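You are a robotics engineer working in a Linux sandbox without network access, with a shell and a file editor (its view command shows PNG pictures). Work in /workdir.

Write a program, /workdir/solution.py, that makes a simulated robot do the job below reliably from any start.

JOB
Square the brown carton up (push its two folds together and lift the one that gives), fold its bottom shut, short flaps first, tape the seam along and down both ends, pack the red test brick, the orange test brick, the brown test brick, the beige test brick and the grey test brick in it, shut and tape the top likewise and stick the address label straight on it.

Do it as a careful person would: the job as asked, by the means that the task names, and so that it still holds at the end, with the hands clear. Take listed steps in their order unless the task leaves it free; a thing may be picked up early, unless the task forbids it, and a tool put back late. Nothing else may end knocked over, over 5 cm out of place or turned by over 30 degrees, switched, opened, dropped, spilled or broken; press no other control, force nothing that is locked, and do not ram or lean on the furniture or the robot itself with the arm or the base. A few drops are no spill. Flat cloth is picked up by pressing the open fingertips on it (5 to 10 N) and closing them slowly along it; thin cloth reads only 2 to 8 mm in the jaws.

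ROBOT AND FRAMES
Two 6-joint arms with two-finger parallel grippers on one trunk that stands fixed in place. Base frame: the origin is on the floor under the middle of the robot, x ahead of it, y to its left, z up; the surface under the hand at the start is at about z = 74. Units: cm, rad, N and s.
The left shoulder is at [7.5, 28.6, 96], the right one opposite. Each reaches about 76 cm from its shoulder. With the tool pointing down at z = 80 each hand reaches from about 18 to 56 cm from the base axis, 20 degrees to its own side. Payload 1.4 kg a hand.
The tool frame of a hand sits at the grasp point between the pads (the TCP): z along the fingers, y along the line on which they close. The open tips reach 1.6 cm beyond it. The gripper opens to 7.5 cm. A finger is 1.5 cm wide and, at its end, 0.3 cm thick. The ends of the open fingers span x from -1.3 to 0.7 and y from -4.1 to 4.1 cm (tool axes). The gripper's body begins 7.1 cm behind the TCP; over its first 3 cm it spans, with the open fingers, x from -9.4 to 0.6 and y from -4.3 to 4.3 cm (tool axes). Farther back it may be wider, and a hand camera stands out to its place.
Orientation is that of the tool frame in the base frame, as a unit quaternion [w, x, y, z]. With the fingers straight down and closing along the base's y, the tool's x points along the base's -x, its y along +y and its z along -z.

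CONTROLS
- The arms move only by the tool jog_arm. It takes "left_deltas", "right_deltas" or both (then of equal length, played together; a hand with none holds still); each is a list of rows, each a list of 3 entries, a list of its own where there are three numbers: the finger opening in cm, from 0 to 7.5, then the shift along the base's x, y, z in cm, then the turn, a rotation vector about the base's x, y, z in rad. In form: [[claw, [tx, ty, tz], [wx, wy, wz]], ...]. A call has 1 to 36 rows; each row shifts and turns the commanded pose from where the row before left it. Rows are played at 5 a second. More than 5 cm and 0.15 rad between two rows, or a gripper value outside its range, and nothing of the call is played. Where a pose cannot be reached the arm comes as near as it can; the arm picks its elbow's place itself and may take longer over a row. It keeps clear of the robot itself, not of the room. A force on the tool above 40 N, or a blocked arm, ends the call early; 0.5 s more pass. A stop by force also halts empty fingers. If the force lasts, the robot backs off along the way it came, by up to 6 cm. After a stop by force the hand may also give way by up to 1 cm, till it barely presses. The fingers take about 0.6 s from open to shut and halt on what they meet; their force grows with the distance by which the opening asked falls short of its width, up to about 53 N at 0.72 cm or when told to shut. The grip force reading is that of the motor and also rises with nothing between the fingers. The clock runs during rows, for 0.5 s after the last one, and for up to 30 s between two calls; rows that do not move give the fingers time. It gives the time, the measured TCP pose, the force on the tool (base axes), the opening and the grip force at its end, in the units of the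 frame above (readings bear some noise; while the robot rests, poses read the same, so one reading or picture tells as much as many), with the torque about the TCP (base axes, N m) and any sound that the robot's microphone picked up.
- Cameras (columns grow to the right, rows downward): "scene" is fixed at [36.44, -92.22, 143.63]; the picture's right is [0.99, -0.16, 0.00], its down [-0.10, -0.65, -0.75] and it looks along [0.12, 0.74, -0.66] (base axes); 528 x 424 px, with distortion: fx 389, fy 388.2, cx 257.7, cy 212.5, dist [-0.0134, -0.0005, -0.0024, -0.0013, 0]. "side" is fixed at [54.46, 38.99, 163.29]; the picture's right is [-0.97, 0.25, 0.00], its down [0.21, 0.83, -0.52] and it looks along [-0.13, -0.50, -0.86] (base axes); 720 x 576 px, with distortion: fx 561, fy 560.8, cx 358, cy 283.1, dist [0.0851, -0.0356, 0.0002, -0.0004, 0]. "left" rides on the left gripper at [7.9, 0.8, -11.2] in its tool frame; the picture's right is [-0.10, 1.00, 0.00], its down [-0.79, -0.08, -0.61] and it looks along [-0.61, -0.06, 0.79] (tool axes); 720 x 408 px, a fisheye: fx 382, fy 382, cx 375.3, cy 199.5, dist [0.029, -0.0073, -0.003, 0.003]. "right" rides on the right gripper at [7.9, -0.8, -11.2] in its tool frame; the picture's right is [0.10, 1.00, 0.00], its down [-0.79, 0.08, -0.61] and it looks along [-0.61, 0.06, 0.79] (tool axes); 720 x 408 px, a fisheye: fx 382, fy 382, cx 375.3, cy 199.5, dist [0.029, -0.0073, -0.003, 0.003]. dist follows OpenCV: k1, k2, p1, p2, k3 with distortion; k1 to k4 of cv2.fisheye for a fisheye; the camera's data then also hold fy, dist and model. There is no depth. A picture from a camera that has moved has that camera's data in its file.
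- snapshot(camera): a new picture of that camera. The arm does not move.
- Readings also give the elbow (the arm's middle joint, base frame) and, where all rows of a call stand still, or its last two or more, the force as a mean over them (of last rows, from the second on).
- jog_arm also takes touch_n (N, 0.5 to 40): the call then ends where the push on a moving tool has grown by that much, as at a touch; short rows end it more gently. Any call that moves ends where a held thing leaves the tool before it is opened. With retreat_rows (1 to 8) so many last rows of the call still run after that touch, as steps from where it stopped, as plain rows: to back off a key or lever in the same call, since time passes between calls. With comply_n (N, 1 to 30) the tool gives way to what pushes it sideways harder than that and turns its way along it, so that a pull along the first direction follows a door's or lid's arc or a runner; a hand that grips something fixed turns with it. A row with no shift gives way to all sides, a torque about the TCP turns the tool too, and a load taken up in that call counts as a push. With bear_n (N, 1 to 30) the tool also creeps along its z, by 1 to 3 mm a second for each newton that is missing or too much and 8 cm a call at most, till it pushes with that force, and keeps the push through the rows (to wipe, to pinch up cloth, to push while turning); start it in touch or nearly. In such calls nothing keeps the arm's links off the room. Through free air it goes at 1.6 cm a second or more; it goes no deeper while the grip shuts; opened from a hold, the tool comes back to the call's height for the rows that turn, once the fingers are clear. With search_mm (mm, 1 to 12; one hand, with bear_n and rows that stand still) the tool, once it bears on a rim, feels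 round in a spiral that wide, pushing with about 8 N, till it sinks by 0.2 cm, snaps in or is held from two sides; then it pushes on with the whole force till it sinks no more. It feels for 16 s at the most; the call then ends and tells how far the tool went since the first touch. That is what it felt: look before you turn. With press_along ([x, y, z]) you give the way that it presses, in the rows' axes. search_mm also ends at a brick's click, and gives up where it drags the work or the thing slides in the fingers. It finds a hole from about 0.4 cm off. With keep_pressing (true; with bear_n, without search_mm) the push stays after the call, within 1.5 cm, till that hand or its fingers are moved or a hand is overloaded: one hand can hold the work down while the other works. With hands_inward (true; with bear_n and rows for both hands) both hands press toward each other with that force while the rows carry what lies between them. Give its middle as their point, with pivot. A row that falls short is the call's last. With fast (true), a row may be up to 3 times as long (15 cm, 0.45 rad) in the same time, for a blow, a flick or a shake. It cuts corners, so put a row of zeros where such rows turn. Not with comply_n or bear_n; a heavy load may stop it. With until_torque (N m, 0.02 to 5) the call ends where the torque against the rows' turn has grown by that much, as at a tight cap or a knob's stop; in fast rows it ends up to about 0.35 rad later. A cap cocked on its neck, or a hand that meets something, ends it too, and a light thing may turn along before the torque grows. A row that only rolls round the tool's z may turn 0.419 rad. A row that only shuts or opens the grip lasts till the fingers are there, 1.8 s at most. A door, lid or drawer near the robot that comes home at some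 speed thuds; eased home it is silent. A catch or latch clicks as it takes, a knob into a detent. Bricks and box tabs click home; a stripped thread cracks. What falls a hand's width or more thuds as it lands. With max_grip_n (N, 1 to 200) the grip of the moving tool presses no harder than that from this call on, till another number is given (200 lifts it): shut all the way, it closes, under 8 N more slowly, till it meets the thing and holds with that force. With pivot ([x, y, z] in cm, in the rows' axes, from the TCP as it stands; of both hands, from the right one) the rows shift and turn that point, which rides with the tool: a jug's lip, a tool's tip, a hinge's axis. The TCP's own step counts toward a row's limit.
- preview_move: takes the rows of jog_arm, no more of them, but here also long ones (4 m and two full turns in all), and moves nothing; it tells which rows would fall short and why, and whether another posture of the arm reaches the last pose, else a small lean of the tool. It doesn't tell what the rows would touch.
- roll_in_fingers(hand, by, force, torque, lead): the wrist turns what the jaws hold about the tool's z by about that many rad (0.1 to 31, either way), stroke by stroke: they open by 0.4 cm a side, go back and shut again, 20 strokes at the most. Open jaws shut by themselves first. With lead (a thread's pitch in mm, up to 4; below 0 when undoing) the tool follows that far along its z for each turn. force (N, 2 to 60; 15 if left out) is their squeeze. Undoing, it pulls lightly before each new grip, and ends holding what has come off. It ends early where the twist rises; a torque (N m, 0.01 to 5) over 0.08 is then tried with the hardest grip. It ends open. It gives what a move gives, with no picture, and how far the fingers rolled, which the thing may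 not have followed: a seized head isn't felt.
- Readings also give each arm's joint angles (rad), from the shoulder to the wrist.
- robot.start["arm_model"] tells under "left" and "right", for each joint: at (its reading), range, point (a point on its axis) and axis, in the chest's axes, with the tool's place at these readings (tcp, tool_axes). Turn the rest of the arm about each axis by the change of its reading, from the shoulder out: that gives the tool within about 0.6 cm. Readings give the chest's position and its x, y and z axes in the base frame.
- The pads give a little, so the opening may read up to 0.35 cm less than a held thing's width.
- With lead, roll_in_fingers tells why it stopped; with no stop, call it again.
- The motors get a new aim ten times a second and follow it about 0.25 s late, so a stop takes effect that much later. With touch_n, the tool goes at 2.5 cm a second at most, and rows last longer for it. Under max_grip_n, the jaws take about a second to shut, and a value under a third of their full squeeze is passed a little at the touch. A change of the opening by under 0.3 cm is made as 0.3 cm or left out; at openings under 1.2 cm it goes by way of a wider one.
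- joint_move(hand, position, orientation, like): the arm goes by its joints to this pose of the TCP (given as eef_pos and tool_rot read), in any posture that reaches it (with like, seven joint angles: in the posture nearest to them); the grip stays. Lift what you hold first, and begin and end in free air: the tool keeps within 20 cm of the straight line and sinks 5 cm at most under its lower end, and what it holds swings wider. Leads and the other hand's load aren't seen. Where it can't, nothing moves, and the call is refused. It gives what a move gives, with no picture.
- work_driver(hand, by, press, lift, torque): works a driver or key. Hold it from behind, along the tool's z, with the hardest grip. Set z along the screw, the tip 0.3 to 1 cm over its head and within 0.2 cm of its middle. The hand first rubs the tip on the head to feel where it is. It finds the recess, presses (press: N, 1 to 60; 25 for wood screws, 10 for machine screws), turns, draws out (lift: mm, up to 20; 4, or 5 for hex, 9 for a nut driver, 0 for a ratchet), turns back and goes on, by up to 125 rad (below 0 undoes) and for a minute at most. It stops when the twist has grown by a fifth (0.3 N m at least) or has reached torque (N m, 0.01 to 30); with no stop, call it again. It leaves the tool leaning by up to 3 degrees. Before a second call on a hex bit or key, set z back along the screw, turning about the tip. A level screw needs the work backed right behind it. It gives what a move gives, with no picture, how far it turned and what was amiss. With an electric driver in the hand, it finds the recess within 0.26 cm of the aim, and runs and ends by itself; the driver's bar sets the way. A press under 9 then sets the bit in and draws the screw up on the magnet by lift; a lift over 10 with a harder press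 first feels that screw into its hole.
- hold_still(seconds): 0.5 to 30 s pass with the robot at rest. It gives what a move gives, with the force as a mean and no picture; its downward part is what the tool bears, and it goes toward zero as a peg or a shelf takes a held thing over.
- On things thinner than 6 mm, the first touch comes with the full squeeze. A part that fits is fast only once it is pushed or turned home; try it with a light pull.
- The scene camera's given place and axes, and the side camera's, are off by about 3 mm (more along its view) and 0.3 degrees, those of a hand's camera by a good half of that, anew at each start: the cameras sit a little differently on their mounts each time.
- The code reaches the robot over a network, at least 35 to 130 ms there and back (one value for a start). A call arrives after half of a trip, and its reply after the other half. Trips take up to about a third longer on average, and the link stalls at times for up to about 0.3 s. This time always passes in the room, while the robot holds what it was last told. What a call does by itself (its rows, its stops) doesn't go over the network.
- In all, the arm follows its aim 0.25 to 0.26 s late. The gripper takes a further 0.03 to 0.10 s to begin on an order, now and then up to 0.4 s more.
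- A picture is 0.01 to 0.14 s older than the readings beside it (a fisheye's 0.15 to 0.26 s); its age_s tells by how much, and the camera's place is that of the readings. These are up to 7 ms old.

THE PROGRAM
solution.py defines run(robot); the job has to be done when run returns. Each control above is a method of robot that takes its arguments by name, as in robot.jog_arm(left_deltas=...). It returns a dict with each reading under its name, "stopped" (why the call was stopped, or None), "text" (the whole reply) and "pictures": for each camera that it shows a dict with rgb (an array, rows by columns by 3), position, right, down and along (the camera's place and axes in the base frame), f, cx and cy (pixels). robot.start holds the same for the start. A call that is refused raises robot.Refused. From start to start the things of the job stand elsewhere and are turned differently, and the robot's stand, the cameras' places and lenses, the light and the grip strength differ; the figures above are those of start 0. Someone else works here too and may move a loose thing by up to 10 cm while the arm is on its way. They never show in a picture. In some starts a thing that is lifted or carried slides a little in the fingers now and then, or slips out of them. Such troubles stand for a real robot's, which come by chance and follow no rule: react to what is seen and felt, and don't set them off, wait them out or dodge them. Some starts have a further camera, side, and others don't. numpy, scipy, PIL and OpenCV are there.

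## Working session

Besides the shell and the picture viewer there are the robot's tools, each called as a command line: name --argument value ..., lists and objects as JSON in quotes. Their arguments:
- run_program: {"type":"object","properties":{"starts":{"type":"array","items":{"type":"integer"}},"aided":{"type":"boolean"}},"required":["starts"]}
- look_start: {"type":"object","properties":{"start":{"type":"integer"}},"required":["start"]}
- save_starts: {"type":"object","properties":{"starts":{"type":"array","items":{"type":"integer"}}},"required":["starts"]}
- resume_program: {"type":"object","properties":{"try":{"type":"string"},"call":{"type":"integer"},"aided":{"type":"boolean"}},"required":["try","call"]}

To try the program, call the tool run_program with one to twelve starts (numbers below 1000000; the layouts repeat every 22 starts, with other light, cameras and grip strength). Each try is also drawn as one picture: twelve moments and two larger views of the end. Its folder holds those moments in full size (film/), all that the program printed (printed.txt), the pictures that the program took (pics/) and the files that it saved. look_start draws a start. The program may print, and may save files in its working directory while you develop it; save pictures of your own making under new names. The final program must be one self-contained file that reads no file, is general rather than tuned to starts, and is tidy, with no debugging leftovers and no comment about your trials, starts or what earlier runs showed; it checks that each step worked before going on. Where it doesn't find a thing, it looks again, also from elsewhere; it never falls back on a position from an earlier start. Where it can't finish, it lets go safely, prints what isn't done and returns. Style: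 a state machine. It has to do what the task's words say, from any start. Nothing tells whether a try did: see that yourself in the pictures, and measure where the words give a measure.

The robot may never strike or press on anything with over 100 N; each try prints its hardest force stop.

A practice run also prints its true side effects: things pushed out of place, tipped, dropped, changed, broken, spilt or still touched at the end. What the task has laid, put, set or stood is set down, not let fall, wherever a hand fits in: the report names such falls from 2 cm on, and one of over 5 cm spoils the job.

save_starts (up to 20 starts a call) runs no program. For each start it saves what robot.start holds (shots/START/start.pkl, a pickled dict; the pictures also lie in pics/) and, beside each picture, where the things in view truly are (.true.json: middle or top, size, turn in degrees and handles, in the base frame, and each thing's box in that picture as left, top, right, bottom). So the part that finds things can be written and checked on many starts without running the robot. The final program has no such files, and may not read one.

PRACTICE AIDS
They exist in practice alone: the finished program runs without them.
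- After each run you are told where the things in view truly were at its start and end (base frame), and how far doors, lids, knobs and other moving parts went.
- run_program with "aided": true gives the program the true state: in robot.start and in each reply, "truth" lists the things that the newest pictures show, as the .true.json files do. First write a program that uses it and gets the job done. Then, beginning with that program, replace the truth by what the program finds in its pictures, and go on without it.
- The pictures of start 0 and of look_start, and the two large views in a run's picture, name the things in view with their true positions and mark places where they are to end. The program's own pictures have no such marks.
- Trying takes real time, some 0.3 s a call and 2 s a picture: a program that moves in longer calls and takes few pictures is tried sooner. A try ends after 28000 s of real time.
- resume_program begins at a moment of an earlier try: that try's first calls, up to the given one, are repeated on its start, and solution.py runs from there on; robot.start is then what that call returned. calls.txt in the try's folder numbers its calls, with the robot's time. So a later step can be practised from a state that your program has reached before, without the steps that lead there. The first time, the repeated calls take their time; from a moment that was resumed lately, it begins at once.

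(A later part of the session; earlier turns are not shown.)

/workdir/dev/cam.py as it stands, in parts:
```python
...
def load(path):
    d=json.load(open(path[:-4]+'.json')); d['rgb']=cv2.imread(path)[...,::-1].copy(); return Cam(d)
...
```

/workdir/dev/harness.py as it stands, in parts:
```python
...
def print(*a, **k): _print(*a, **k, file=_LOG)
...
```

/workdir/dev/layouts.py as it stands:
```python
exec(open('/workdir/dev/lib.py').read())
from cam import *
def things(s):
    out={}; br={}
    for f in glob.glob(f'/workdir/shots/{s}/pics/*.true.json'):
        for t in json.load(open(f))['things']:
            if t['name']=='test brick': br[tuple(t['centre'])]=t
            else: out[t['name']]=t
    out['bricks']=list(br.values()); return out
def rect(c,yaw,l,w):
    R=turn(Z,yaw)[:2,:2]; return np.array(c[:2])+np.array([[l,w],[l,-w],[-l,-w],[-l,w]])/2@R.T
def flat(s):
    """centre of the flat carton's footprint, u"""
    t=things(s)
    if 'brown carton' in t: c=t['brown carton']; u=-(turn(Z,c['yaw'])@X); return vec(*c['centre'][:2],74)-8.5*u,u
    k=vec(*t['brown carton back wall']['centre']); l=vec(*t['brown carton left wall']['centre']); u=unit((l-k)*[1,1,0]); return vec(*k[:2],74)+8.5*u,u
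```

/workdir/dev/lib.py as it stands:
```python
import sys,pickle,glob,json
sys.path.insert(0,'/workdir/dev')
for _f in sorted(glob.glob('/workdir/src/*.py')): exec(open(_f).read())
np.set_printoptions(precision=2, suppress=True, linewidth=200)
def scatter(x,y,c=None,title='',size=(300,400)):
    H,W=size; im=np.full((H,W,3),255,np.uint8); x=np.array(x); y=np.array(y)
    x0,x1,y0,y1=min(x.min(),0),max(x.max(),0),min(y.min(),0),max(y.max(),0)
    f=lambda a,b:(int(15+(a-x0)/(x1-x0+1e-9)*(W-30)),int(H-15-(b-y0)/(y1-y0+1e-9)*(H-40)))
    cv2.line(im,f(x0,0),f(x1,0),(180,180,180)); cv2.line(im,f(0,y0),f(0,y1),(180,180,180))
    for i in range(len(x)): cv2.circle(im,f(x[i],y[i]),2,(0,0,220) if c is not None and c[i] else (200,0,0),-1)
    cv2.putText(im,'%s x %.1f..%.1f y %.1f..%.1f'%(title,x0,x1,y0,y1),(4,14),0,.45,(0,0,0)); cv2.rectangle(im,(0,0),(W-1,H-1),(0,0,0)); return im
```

```bash
cd /workdir; cat tmp/t33.py; cat dev/vis.py
```

```text
exec(open('/workdir/dev/vis.py').read())
for s,dy,dyaw in ((4,0,0),):
  for hand,side in (('left',1),('right',-1)):
    out=[]
    for az in range(-170,171,10):
      if math.sin(math.radians(az))*side>-0.2: continue
      for dip in (10,20,30,40,50):
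        for roll in (-90,-60,-30,0,30,60,90):
            Rm=heading(az,dip)@turn(Z,roll); worst=99; cl=99
            for W in ((44.5,-26,28),(44.5,-32,28),(42,-24,34),(46,-28,22)):
                box=level((*W[:2],92.7),W[2]); slabb=Block(box,(80,24.7,60))
                for v,z in ((-6.5,-5),(-3.5,3),(3,-3.3)):
                    p=box*tip(Rm,(v,side*12.9,z)); c=ARMS[hand].lean(p,box.R@vec(0,-9*side,0))
                    worst=min(worst,ARMS[hand].margin(p,c))
                    if worst<0: break
                    b=arm_balls(hand,p,0); worst=min(worst,ease(hand,p))
                    cl=min(cl,clearance(b[(b[:,3]>0.6)][:-7],[Block(box*Pose((0,0,-5)),(36,24.7,34))]),clearance(b,ROOM)-4)
                if worst<0: break
            if worst>0: out.append((min(worst/8,cl,2),worst,cl,az,dip,roll,p.gap(c)[0]))
    out.sort(reverse=True); print(hand)
    for o in out[:8]: print('  %.1f margin %.0f clear %.1f az %d dip %d roll %d gap %.1f'%o)
exec(open('/workdir/dev/layouts.py').read()); exec(open('/workdir/dev/dry.py').read().split('\n',1)[1])
import time
class FakeRig:
    def __init__(s,q,w): s.q,s.w=q,w
    def joints(s,h): return np.array(s.q[h],float)
    def width(s,h): return s.w[h]
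    def pose(s,h): return ARMS[h].chain(s.joints(h)+ARMS[h].offsets)[0]
class FakeRobot:
    start={'pictures':{'scene':0,'side':0,'left':0,'right':0}}
def picture(path):
    d=json.load(open(path[:-4]+'.json')); d['rgb']=cv2.imread(path)[...,::-1].copy(); return d
def start_eyes(s):
    st=pickle.load(open(f'/workdir/shots/{s}/start.pkl','rb')); rig=FakeRig({h:np.degrees(np.delete(st[h+'_joint angles'],2)) for h in HANDS},{h:7.5 for h in HANDS})
    for a in ARMS.values(): a.calibrate(np.zeros(9))
    e=Eyes(FakeRobot,rig); return e,{n:e.develop(n,st['pictures'][n]) for n in st['pictures']}
def overlay(shot,things,zoom=1,box=None,mask=True):
    im=shot.picture['rgb'][...,::-1].copy()
    if mask: im[shot.free<.5]=im[shot.free<.5]//2+np.uint8([60,0,60])
    x0,y0=0,0
    if box: x0,y0,x1,y1=box; im=im[y0:y1,x0:x1]
    im=cv2.resize(im,None,fx=zoom,fy=zoom,interpolation=cv2.INTER_CUBIC)
    allp=[t.parts() if hasattr(t,'parts') else t for t in things if t is not None]
    for i,parts in enumerate(allp):
        f=shot.edges(parts,[p for k,v in enumerate(allp) if k!=i for p in v],.3)
        if f is None: continue
        owner,local,n,off,w=f; P=np.array([parts[o][0](l) for o,l in zip(owner,local)]); u=shot.project(P)
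        for a,o,ww,sc in zip(u,off,w,shot.scale(P)):
            good=ww>.3 and abs(o)<2.2*math.hypot(.6,.1*sc)
            cv2.circle(im,(int((a[0]-x0+.5)*zoom),int((a[1]-y0+.5)*zoom)),1,(0,255,0) if good else (0,0,255),-1)
    return im
def sheet(ims,cols,path='/workdir/tmp/s.png'):
    h=max(i.shape[0] for i in ims); w=max(i.shape[1] for i in ims); ims=[cv2.copyMakeBorder(i,0,h-i.shape[0],0,w-i.shape[1],0) for i in ims]
    while len(ims)%cols: ims.append(np.zeros_like(ims[0]))
    cv2.imwrite(path,np.vstack([np.hstack(ims[i:i+cols]) for i in range(0,len(ims),cols)]))
def true_gun_numbers(t): return vec(*(vec(*t['handles'][0][:2])+turn(Z,t['yaw'])[:2,:2]@(12.95,2.6)),t['yaw'])
def true_flat(s):
    m,u=flat(s); c=m+8.5*u; return vec(c[0],c[1],math.degrees(math.atan2(u[1],u[0]))-90)
def true_things(s,e,shots):
    """Things at their true places; brick colours from the pictures."""
    tr=things(s); out=[Thing(flat_shape,true_flat(s))]
    for t in tr['bricks']:
        c=max(BRICK_COLOURS,key=lambda c:sum(sh.agreement(sh.probes(brick_shape(c,(*t['centre'][:2],t['yaw']))[:1],.8),np.zeros((1,3)))[0] for sh in shots))
        out.append(Thing(partial(brick_shape,c),(*t['centre'][:2],t['yaw'])))
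    return out
def load_survey(s,run=52):
    data=pickle.load(open(glob.glob(f'/workdir/runs/{run:03d}_start{s}/survey.pkl')[0],'rb'))
    for a in ARMS.values(): a.calibrate(np.zeros(9))
    rig=FakeRig(None,None); rig.calibrate=lambda h,e: ARMS[h].calibrate(e)
    e=Eyes(FakeRobot,rig); shots=[]; truth={}
    for name,p,q,w,t in data:
        p['rgb']=cv2.imdecode(p['png'],1); rig.q,rig.w=q,w; shots.append(e.develop(name,p))
        for x in (t['things'] if isinstance(t,dict) else t or []): truth[(x['name'],tuple(x.get('centre',())))]=x
    return e,shots,list(truth.values())
def true_survey(s):
    e,shots,tr=load_survey(s); e.errors,wb=pickle.load(open(f'/workdir/tmp/tcal{s}.pkl','rb'))
    for h in HANDS: ARMS[h].calibrate(e.errors[h][6:])
    for x,w in zip(shots,wb): x.wobble=w.copy(); x.pose=x.place(e.errors[x.name],x.wobble); x.mask_arms()
    return e,shots,tr
def layout(s):
    t=things(s); l=t['address label']; f=true_flat(s)
    bricks=[Block(level((*b['centre'],),b['yaw']),BRICK) for b in t['bricks']]
    feeder=Block(level((*l['centre'][:2],77.75),l['yaw']+90)*Pose((2.6,0,0)),(11.8,12,7.5))
    return level((*f[:2],TABLE),f[2]),bricks,feeder

def dry_job(s,**k):
    j,r=dry(**k); t=things(s); l=t['address label']
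    j.carton=Thing(flat_shape,true_flat(s)); j.gun=Thing(gun_shape,pickle.load(open('/workdir/tmp/guns.pkl','rb'))[s]); j.gun_home=j.gun.numbers.copy(); j.label=Thing(label_shape,(*l['centre'][:2],l['yaw']+90))
    j.bricks={c:Thing(partial(brick_shape,c),(*b['centre'][:2],b['yaw'])) for c,b in zip(BRICK_COLOURS,t['bricks'])}
    j.look=lambda *a,**k: True; j.holds_gun=lambda: True; r.job=j; return j,r
_P=None
def fake_shot(hand,poses,w=7.5):
    global _P
    if _P is None: _P=pickle.load(open('/workdir/shots/4/start.pkl','rb'))['pictures']
    rig=FakeRig({h:NOMINAL[h].solve(poses[h])[0] for h in HANDS},{h:w for h in HANDS}); p=dict(_P[hand])
    if hand in HANDS:
        s=1 if hand=='left' else -1; C=poses[hand]*Pose((7.9,.8*s,-11.2),np.column_stack([(-.1*s,1,0),(-.79,-.08*s,-.61),(-.61,-.06*s,.79)]))
        p.update(position=C.p,right=C.R[:,0],down=C.R[:,1],along=C.R[:,2])
    x=Shot(hand,p,rig); x.pose=x.given; x.mask_arms(); return x
def visible(shot,parts):
    P=np.vstack([a(b.points) for a,b in parts]); return (shot.sample(shot.free,shot.project(P)[None])>.9).mean()

def dry_standing(s,upright,dy=0):
    j,r=dry_job(s,**VIEW_CARTON); j.upright=upright; j.gun.numbers=vec(*PARKING[1]); r.width=lambda h:1
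    j.carton=Thing(partial(standing_shape,upright),(*(j.work_place()+(0,dy,0)),90,*SPREAD),(8,15,15,15,15))
    if upright: j.bricks={}
    return j,r
def names():
    n=len(finger_balls(0)); return ['fin']*n+['body']*12+['neck']*2+['stalk']*6+['cam']+['wr0','wr1','wr2','pitch']+['fore']*6+['upper']*7
def closest(L,R,wl=0,wr=0):
    a,b=arm_balls('left',L,wl),arm_balls('right',R,wr); d=np.linalg.norm(a[:,None,:3]-b[None,:,:3],axis=2)-a[:,None,3]-b[None,:,3]; i,k=np.unravel_index(d.argmin(),d.shape); N=names(); return '%.1f %s-%s'%(d.min(),N[i],N[k])
```

```bash
cd /workdir && cat runs/066_start154/log.txt | cut -c1-200; cat tmp/t22.py; cat dev/dry.py
```

```text
   #198 roll [-13.6  -5.8 107. ] -> [ -0.3 -13.6  -6.3] true [  0.4 -14.   -6.8] h 106 axis [-0.01 -0.02] F [-1. -2. -6.] box [0.1 0. ] -0 left [-0.1  5.2  1.5]
      left gap 9.0 [-3.  4. 10.] None
   #200 roll [-13.6  -5.3 107. ] -> [ -0.6 -13.2  -5.6] true [ -0.2 -14.4  -6.3] h 106 axis [-0.   -0.01] F [ 1. -6. -6.] box [0.1 0.5] 1 left [0.2 4.7 1.5]
      left gap 9.0 [-3.  4. 10.] None
   #202 roll [-13.6  -4.6 107. ] -> [ -0.7 -11.3  -5.1] true [ -0.5 -14.1  -5.7] h 110 axis [-0.01  0.  ] F [ 1. -5. -8.] box [0.1 2.3] 1 left [0.1 2.9 1.4]
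      left gap 9.0 [-3.  4. 10.] None
#204 t467 jog r p[ 54.9 -44.  109. ] F[ 1. -1. -8.] w2.18 heard: rip
   #204 roll [-13.6  -0.5 107. ] -> [ -0.6 -11.4  -0.7] true [ -0.4 -14.1  -1.3] h 110 axis [-0.01  0.  ] F [ 0. -2. -8.] box [0.1 2.3] 1 left [0.1 2.9 1.4]
      followed 2.2
   #206 roll [-13.6  -0.3 105. ] -> [ -0.2 -13.7  -0.5] true [  0.1 -14.2  -1. ] h 104 axis [ 0.01 -0.02] F [ 2. -6. -3.] box [0.1 0.1] 1 left [0.3 3.3 1.5]
      left gap 8.2 [ 3. -5.  9.] None
   #208 roll [-11.2   2.2  88. ] -> [  0.  -11.4   2.3] true [  0.1 -11.8   2. ] h 87 axis [ 0.02 -0.03] F [ 2. -4. -2.] box [0.1 0.1] 1 left [0.3 3.3 1.5]
#210 t476 jog r p[ 49.8 -35.1 114.2] F[-3.  0.  5.] w2.18 heard: rip
   #210 roll [-11.2   1.4  86. ] -> [  0.1 -11.5   1.5] true [  0.3 -11.9   1.4] h 85 axis [ 0.02 -0.03] F [-3.  2.  5.] box [0.1 0.1] 1 left [0.3 3.4 1.4]
#212 t481 jog r p[ 44.7 -26.2 114.4] F[ 4. -2.  6.] w2.18 heard: rip, rip
   #212 roll [-3.   1.4 80. ] -> [ 0.1 -3.3  1.5] true [ 0.3 -4.   1.5] h 78 axis [ 0.02 -0.04] F [ 2. -4.  6.] box [0.1 0.1] 1 left [0.3 3.4 1.5]
      left gap 8.8 [-5.  1. 14.] None
#217 t495 jog r p[ 38.1 -13.8 113.2] F[-0. -3.  4.] w2.18 heard: rip, rip, rip
#218 t500 jog r p[ 31.9  -3.3 109.9] F[ 0. -3.  4.] w2.18 heard: rip, rip, rip
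   #218 roll [11.4  1.4 42. ] -> [-0.4 10.8  1.1] true [-0.4  9.7  1.7] h 39 axis [ 0.03 -0.02] F [-1. -3.  4.] box [0.2 0.1] 1 left [5.4 8.8 1.2]
      left gap 8.8 [-4.  2. 14.] None
   #220 roll [11.6  1.5 42. ] -> [-0.4 11.2  1.4] true [-0.2 10.3  1.8] h 40 axis [ 0.02 -0.04] F [ 2. -0. -7.] box [0.2 0.1] 1 left [5.4 8.8 1.2]
#222 t504 jog r p[ 30.    0.2 106.9] F[-1. -2. -2.] w2.18 heard: rip
   #222 roll [14.2 -1.  40. ] -> [-0.2 14.7 -1.9] true [ 0.2 14.1 -1.6] h 40 axis [-0.   -0.03] F [-1. -1. -2.] box [0.2 0.1] 1 left [5.4 8.8 1.2]
   #224 roll [13.6 -1.  40. ] -> [-0.4 13.7 -1.9] true [ 0.  13.4 -1.8] h 40 axis [ 0.01 -0.04] F [ 2.  5. -2.] box [0.2 0.1] 1 left [5.5 8.9 1.2]
      left gap 8.6 [-4. -1. 13.] None
      left gap 12.0 [-0. -2. 19.] None
#227 t509 jog r p[ 30.5  -0.8 106.2] F[-2.  4. -1.] w2.18 heard: rip
   #227 roll [13.6 -1.5 40. ] -> [-0.6 13.6 -2.5] true [-0.  13.3 -2.2] h 40 axis [ 0.01 -0.03] F [ 0.  5. -1.] box [0.2 0.1] 1 left [5.4 9.  0.8]
      left gap 12.0 [-1. -3. 19.] None
   #229 roll [13.6 -2.2 40. ] -> [-0.6 13.5 -3.2] true [-0.2 13.3 -3. ] h 40 axis [ 0.03 -0.03] F [-1.  4. -2.] box [0.2 0.1] 1 left [5.4 9.  0.8]
      left gap 12.0 [-1. -2. 19.] None
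#231 t513 jog r p[ 30.6  -0.9 104.8] F[-4.  5. -0.] w2.18 heard: rip
   #231 roll [13.6 -3.  40. ] -> [-0.7 13.4 -3.9] true [ 0.  13.2 -3.6] h 40 axis [ 0.02 -0.04] F [-1.  6. -0.] box [0.2 0.1] 1 left [5.4 9.  0.9]
      left gap 12.0 [-1. -3. 19.] None
   #233 roll [13.6 -4.  40. ] -> [-0.7 13.4 -5.1] true [ 0.1 13.4 -4.9] h 41 axis [ 0.03 -0.04] F [-1.  6. -1.] box [0.2 0.1] 1 left [5.4 9.  0.9]
      left gap 12.0 [-1. -3. 20.] None
   #235 roll [13.6 -5.8 40. ] -> [-0.6 13.4 -6.9] true [ 0.2 13.1 -6.6] h 40 axis [ 0.02 -0.04] F [-2.  7.  0.] box [0.2 0.1] 1 left [5.4 9.  0.9]
      left gap 12.0 [-1. -2. 19.] None
      followed -0.2
   #237 roll [13.8 -5.8 40. ] -> [-0.2 14.6 -7.3] true [ 0.4 13.7 -7.1] h 41 axis [-0.   -0.03] F [-1. -3. -6.] box [0.2 0.3] 1 left [5.3 8.9 1.7]
   #241 roll [13.8 -5.8 55. ] -> [ 0.2 14.8 -6.3] true [-0.3 14.6 -6.5] h 57 axis [-0.   -0.04] F [ 2.  3. -6.] box [0.8 0.1] -0 left [21.6 38.7  6. ]
   #243 roll [13.8 -5.8 65. ] -> [ 0.8 15.2 -5.4] true [ 0.2 15.4 -5.6] h 67 axis [-0.01 -0.07] F [ 2.  3. -4.] box [ 0.8 -0.5] -0 left [21.6 39.3  6. ]
   #245 roll [13.8 -5.8 72. ] -> [ 1.  15.3 -5. ] true [ 0.3 16.1 -5.3] h 74 axis [-0.01 -0.07] F [ 2.  4. -4.] box [ 0.9 -1. ] -0 left [21.5 39.8  6. ]
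   #247 roll [19.5 -5.8 72. ] -> [-0.6 20.  -7. ] true [-1.4 20.6 -7.4] h 72 axis [-0.   -0.01] F [-3. -4. -6.] box [ 0.9 -1. ] -0 left [21.5 39.8  6. ]
#249 t534 jog r p[ 31.   -2.  119.6] F[ 0. -5. -9.] w2.18 heard: snap
   #249 roll [19.5  8.  65. ] -> [-0.2 20.5  7.2] true [-1.2 20.8  6.9] h 65 axis [-0.   -0.03] F [-2. -4. -9.] box [ 0.9 -1. ] -0 left [21.5 39.8  6. ]
import pickle,sys
m,s=pickle.load(open('runs/%s/ckpt.pkl'%sys.argv[1],'rb'))
for n in map(int,sys.argv[2:]):
    l=pickle.loads(s[n])['last']
    print(n,[t[:420] for t in l['text'].split('\n') if not t.startswith(('left_','chest','right_g','right_m','right_t','right_elbow','time'))])
exec(open('/workdir/dev/lib.py').read())
def bdist(a,b): return (np.linalg.norm(a[:,None,:3]-b[None,:,:3],axis=2)-a[:,None,3]-b[None,:,3]).min()
class Dry(Rig):
    """Plays paths on paper: least joint margin and hand-hand gap per note."""
    def __init__(self,left=None,right=None):
        self.aim={'left':left or Pose((40,22,102),heading(-60,30)),'right':right or Pose((33,-48,103),heading(0,45))}; self.claw={h:0 for h in HANDS}; self.reset(); self.last={'text':'','stopped':None}; self.rows=0
    def reset(self): self.m={h:99 for h in HANDS}; self.gap=99; self.room=99
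    job=None
    def pose(self,h): return self.aim[h]
    def width(self,h): return self.claw[h]
    def wait(self,s): self.rows+=5*s
    def settle(self,**k): pass
    def play(self,paths,**o):
        n=max(len(p) for p in paths.values()); paths=self.even({h:list(p)+[p[-1]]*(n-len(p)) for h,p in paths.items()}); n=max(len(p) for p in paths.values()); self.rows+=n+3
        for i in range(n):
            for h,p in paths.items(): self.aim[h],self.claw[h]=p[i]; self.m[h]=min(self.m[h],ARMS[h].margin(p[i][0]))
            if i%2==0 or i==n-1:
                b=[arm_balls(h,self.aim[h],self.claw[h]) for h in HANDS]; self.gap=min(self.gap,bdist(*b))
                if self.job: self.room=min(self.room,clearance(np.vstack(b),self.job.obstacles()+ROOM[1:]))
        return True
    def note(self,tag,cams=(),quiet=False,plain=False,state=None):
        if quiet or state: return
        self.out.append('%s %d/%d/%.0f'%(tag[:22 if tag[:3] in ('tra','way') else 7],self.m['left'],self.m['right'],self.gap)+(' ROOM%.0f'%self.room if self.room<2 else '')); self.reset()
    out=[]
def dry(**k):
    r=Dry(**k); r.out=[]; j=Job.__new__(Job); j.rig=r; j.note=r.note; j.loads={h:[] for h in HANDS}; j.gun_grip=None; j.upright=False; j.tries=0; j.visits=Counter(); j.failures=Counter(); return j,r
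```

```bash
cd /workdir && python3 - <<'E'
import pickle
m,s=pickle.load(open('runs/066_start154/ckpt.pkl','rb'))
l=pickle.loads(s[217])['last']
print({k:(v if k in('heard','stopped') or 'hear' in k else '') for k,v in l.items()})
print(l['text'][-200:])
E
grep -rh "left the tool" runs/*/log.txt | cut -c1-330 | head -5; ls runs/066_start154 runs/066_start154/pics | head -60; cat tmp/t13.py; python3 - <<'E'
import json
for t in json.load(open('/workdir/shots/0/pics/000_scene.true.json'))['things']: print({k:v for k,v in t.items() if k!='box'})
E
```

```text
{'stopped': None, 'text': '', 'time': '', 'left_eef_pos': '', 'left_tool_rot': '', 'left_wrist_force': '', 'left_moment': '', 'left_grip_width': '', 'left_grip_force': '', 'left_joint angles': '', 'left_elbow': '', 'right_eef_pos': '', 'right_tool_rot': '', 'right_wrist_force': '', 'right_moment': '', 'right_grip_width': '', 'right_grip_force': '', 'right_joint angles': '', 'right_elbow': '', "right joints allow a turn about the tool's z of": '', 'chest position': '', 'chest axes': '', 'heard': 'rip, rip, rip'}
right joints allow a turn about the tool's z of: [2.443, -1.571]
chest position: [-0.01, -0.0, 96.01]
chest axes: [[1.0, 0.0, 0.0003], [0.0, 1.0, -0.0001], [-0.0003, 0.0001, 1.0]]
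heard: rip, rip, rip
#125 t409 jog l p[ 44.3 -14.8  94. ] F[0. 0. 0.] w3.66 stops so far: 3, the hardest at 40 N // stopped in row 3 (left hand): the held thing left the tool; the commanded pose is now the measured one
#130 t416 jog r p[ 39.2 -49.7 100.7] F[ 1. -0. -0.] w5.54 stops so far: 3, the hardest at 40 N // stopped in row 3 (left hand): the held thing left the tool; the commanded pose is now the measured one
#35 t56 jog l p[36.  24.  88.8] F[-0.  0.  0.] w0.00 stopped in row 7 (left hand): the held thing left the tool; the commanded pose is now the measured one
#132 t316 jog l p[ 45.5  -6.9 106.2] F[0. 1. 0.] w0.00 stopped in row 13 (left hand): the held thing left the tool; the commanded pose is now the measured one
#138 t336 jog l p[ 45.2  -6.4 103. ] F[-0.  0. -0.] w0.00 stopped in row 14 (left hand): the held thing left the tool; the commanded pose is now the measured one
runs/066_start154:
calls.txt
ckpt.pkl
film
film.png
log.txt
pics
printed.txt
solution.py

runs/066_start154/pics:
237_scene.json
237_scene.png
239_scene.json
239_scene.png
241_scene.json
241_scene.png
243_scene.json
243_scene.png
245_scene.json
245_scene.png
247_scene.json
247_scene.png
249_scene.json
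249_scene.png
251_scene.json
251_scene.png
257_scene.json
257_scene.png
259_scene.json
259_scene.png
261_scene.json
261_scene.png
263_scene.json
263_scene.png
266_scene.json
266_scene.png
268_scene.json
268_scene.png
270_scene.json
270_scene.png
272_scene.json
272_scene.png
274_scene.json
274_scene.png
276_scene.json
276_scene.png
278_left.json
278_left.png
280_scene.json
280_scene.png
282_scene.json
282_scene.png
284_scene.json
284_scene.png
286_scene.json
286_scene.png
288_scene.json
288_scene.png
289_left.json
exec(open('/workdir/dev/vis.py').read())
for s,u in ((4,0),(5,0),(4,1),(5,1)):
    j,r=dry_standing(s,u); r.width=lambda h:0.27; j.carton.numbers[3]=90 if u else 77; j.carton.numbers[4:]=0; u or j.crease_flaps(); j.short_flaps(); j.long_flaps(); j.note('end')
    print(s,u,'|'.join(r.out))
{'name': 'brown carton', 'centre': [46.6, -28.2, 74.2], 'size': [24.0, 10.1, 0.4], 'yaw': -61.0, 'tilt': 0, 'foot_top_z': [74.0, 74.3]}
{'name': 'test brick', 'centre': [32.8, -7.7, 75.6], 'size': [9.0, 4.2, 3.2], 'yaw': -122.0, 'tilt': 0, 'foot_top_z': [74.0, 77.2]}
{'name': 'brown carton inside', 'top': [42.7, -30.3, 82.8], 'size': [22.8, 15.8], 'yaw': -61.0}
{'name': 'test brick', 'centre': [44.5, -3.2, 75.6], 'size': [9.0, 4.2, 3.2], 'yaw': -171.0, 'tilt': 0, 'foot_top_z': [74.0, 77.2]}
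{'name': 'test brick', 'centre': [46.0, 20.8, 75.6], 'size': [9.0, 4.2, 3.2], 'yaw': 151.0, 'tilt': 0, 'foot_top_z': [74.0, 77.2]}
{'name': 'test brick', 'centre': [36.4, 11.6, 75.6], 'size': [9.0, 4.2, 3.2], 'yaw': -100.0, 'tilt': 0, 'foot_top_z': [74.0, 77.2]}
{'name': 'test brick', 'centre': [45.9, 7.2, 75.6], 'size': [9.0, 4.2, 3.2], 'yaw': -55.0, 'tilt': 0, 'foot_top_z': [74.0, 77.2]}
{'name': 'address label', 'centre': [58.7, -6.2, 81.5], 'size': [7.6, 11.4, 0.0], 'yaw': -91.0, 'tilt': 0, 'foot_top_z': [81.4, 81.6]}
{'name': 'brown carton left bottom flap', 'centre': [37.0, -29.4, 74.9], 'handles': [[35.3, -33.5, 75.0]], 'moves': 'turns', 'axis': [0.48, -0.88, 0.03], 'pivot': [40.8, -27.4, 74.9], 'now': 0.0, 'shut_open': [90.0, 0.0]}
{'name': 'brown carton left wall', 'centre': [44.9, -25.1, 74.9], 'moves': 'turns', 'axis': [-0.88, -0.48, 0.0], 'pivot': [49.0, -32.6, 75.0], 'now': 2.0, 'shut_open': [90.0, 0.0]}
{'name': 'brown carton front bottom flap', 'centre': [38.3, -32.7, 74.2], 'handles': [[33.4, -30.9, 74.2]], 'moves': 'turns', 'axis': [-0.48, 0.88, 0.0], 'pivot': [42.1, -30.6, 74.2], 'now': 0.0, 'shut_open': [90.0, 0.0]}
{'name': 'brown carton left top flap', 'centre': [52.8, -20.8, 74.9], 'handles': [[55.9, -19.2, 74.9]], 'moves': 'turns', 'axis': [-0.48, 0.88, -0.03], 'pivot': [49.0, -22.9, 74.9], 'now': 0.0, 'shut_open': [90.0, 0.0]}
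{'name': 'brown carton front top flap', 'centre': [54.8, -23.7, 74.2], 'handles': [[57.9, -22.1, 74.2]], 'moves': 'turns', 'axis': [0.48, -0.88, 0.0], 'pivot': [51.0, -25.8, 74.2], 'now': 0.0, 'shut_open': [90.0, 0.0]}
{'name': 'label feeder', 'centre': [61.3, -6.2, 77.7], 'size': [12.0, 11.8, 7.5], 'yaw': -91.0, 'tilt': 0, 'foot_top_z': [74.0, 81.5]}
{'name': 'brown carton back bottom flap', 'centre': [46.5, -47.6, 75.2], 'handles': [[45.3, -52.7, 75.2]], 'moves': 'turns', 'axis': [0.48, -0.88, 0.0], 'pivot': [50.3, -45.6, 75.2], 'now': 0.0, 'shut_open': [90.0, 0.0]}
```

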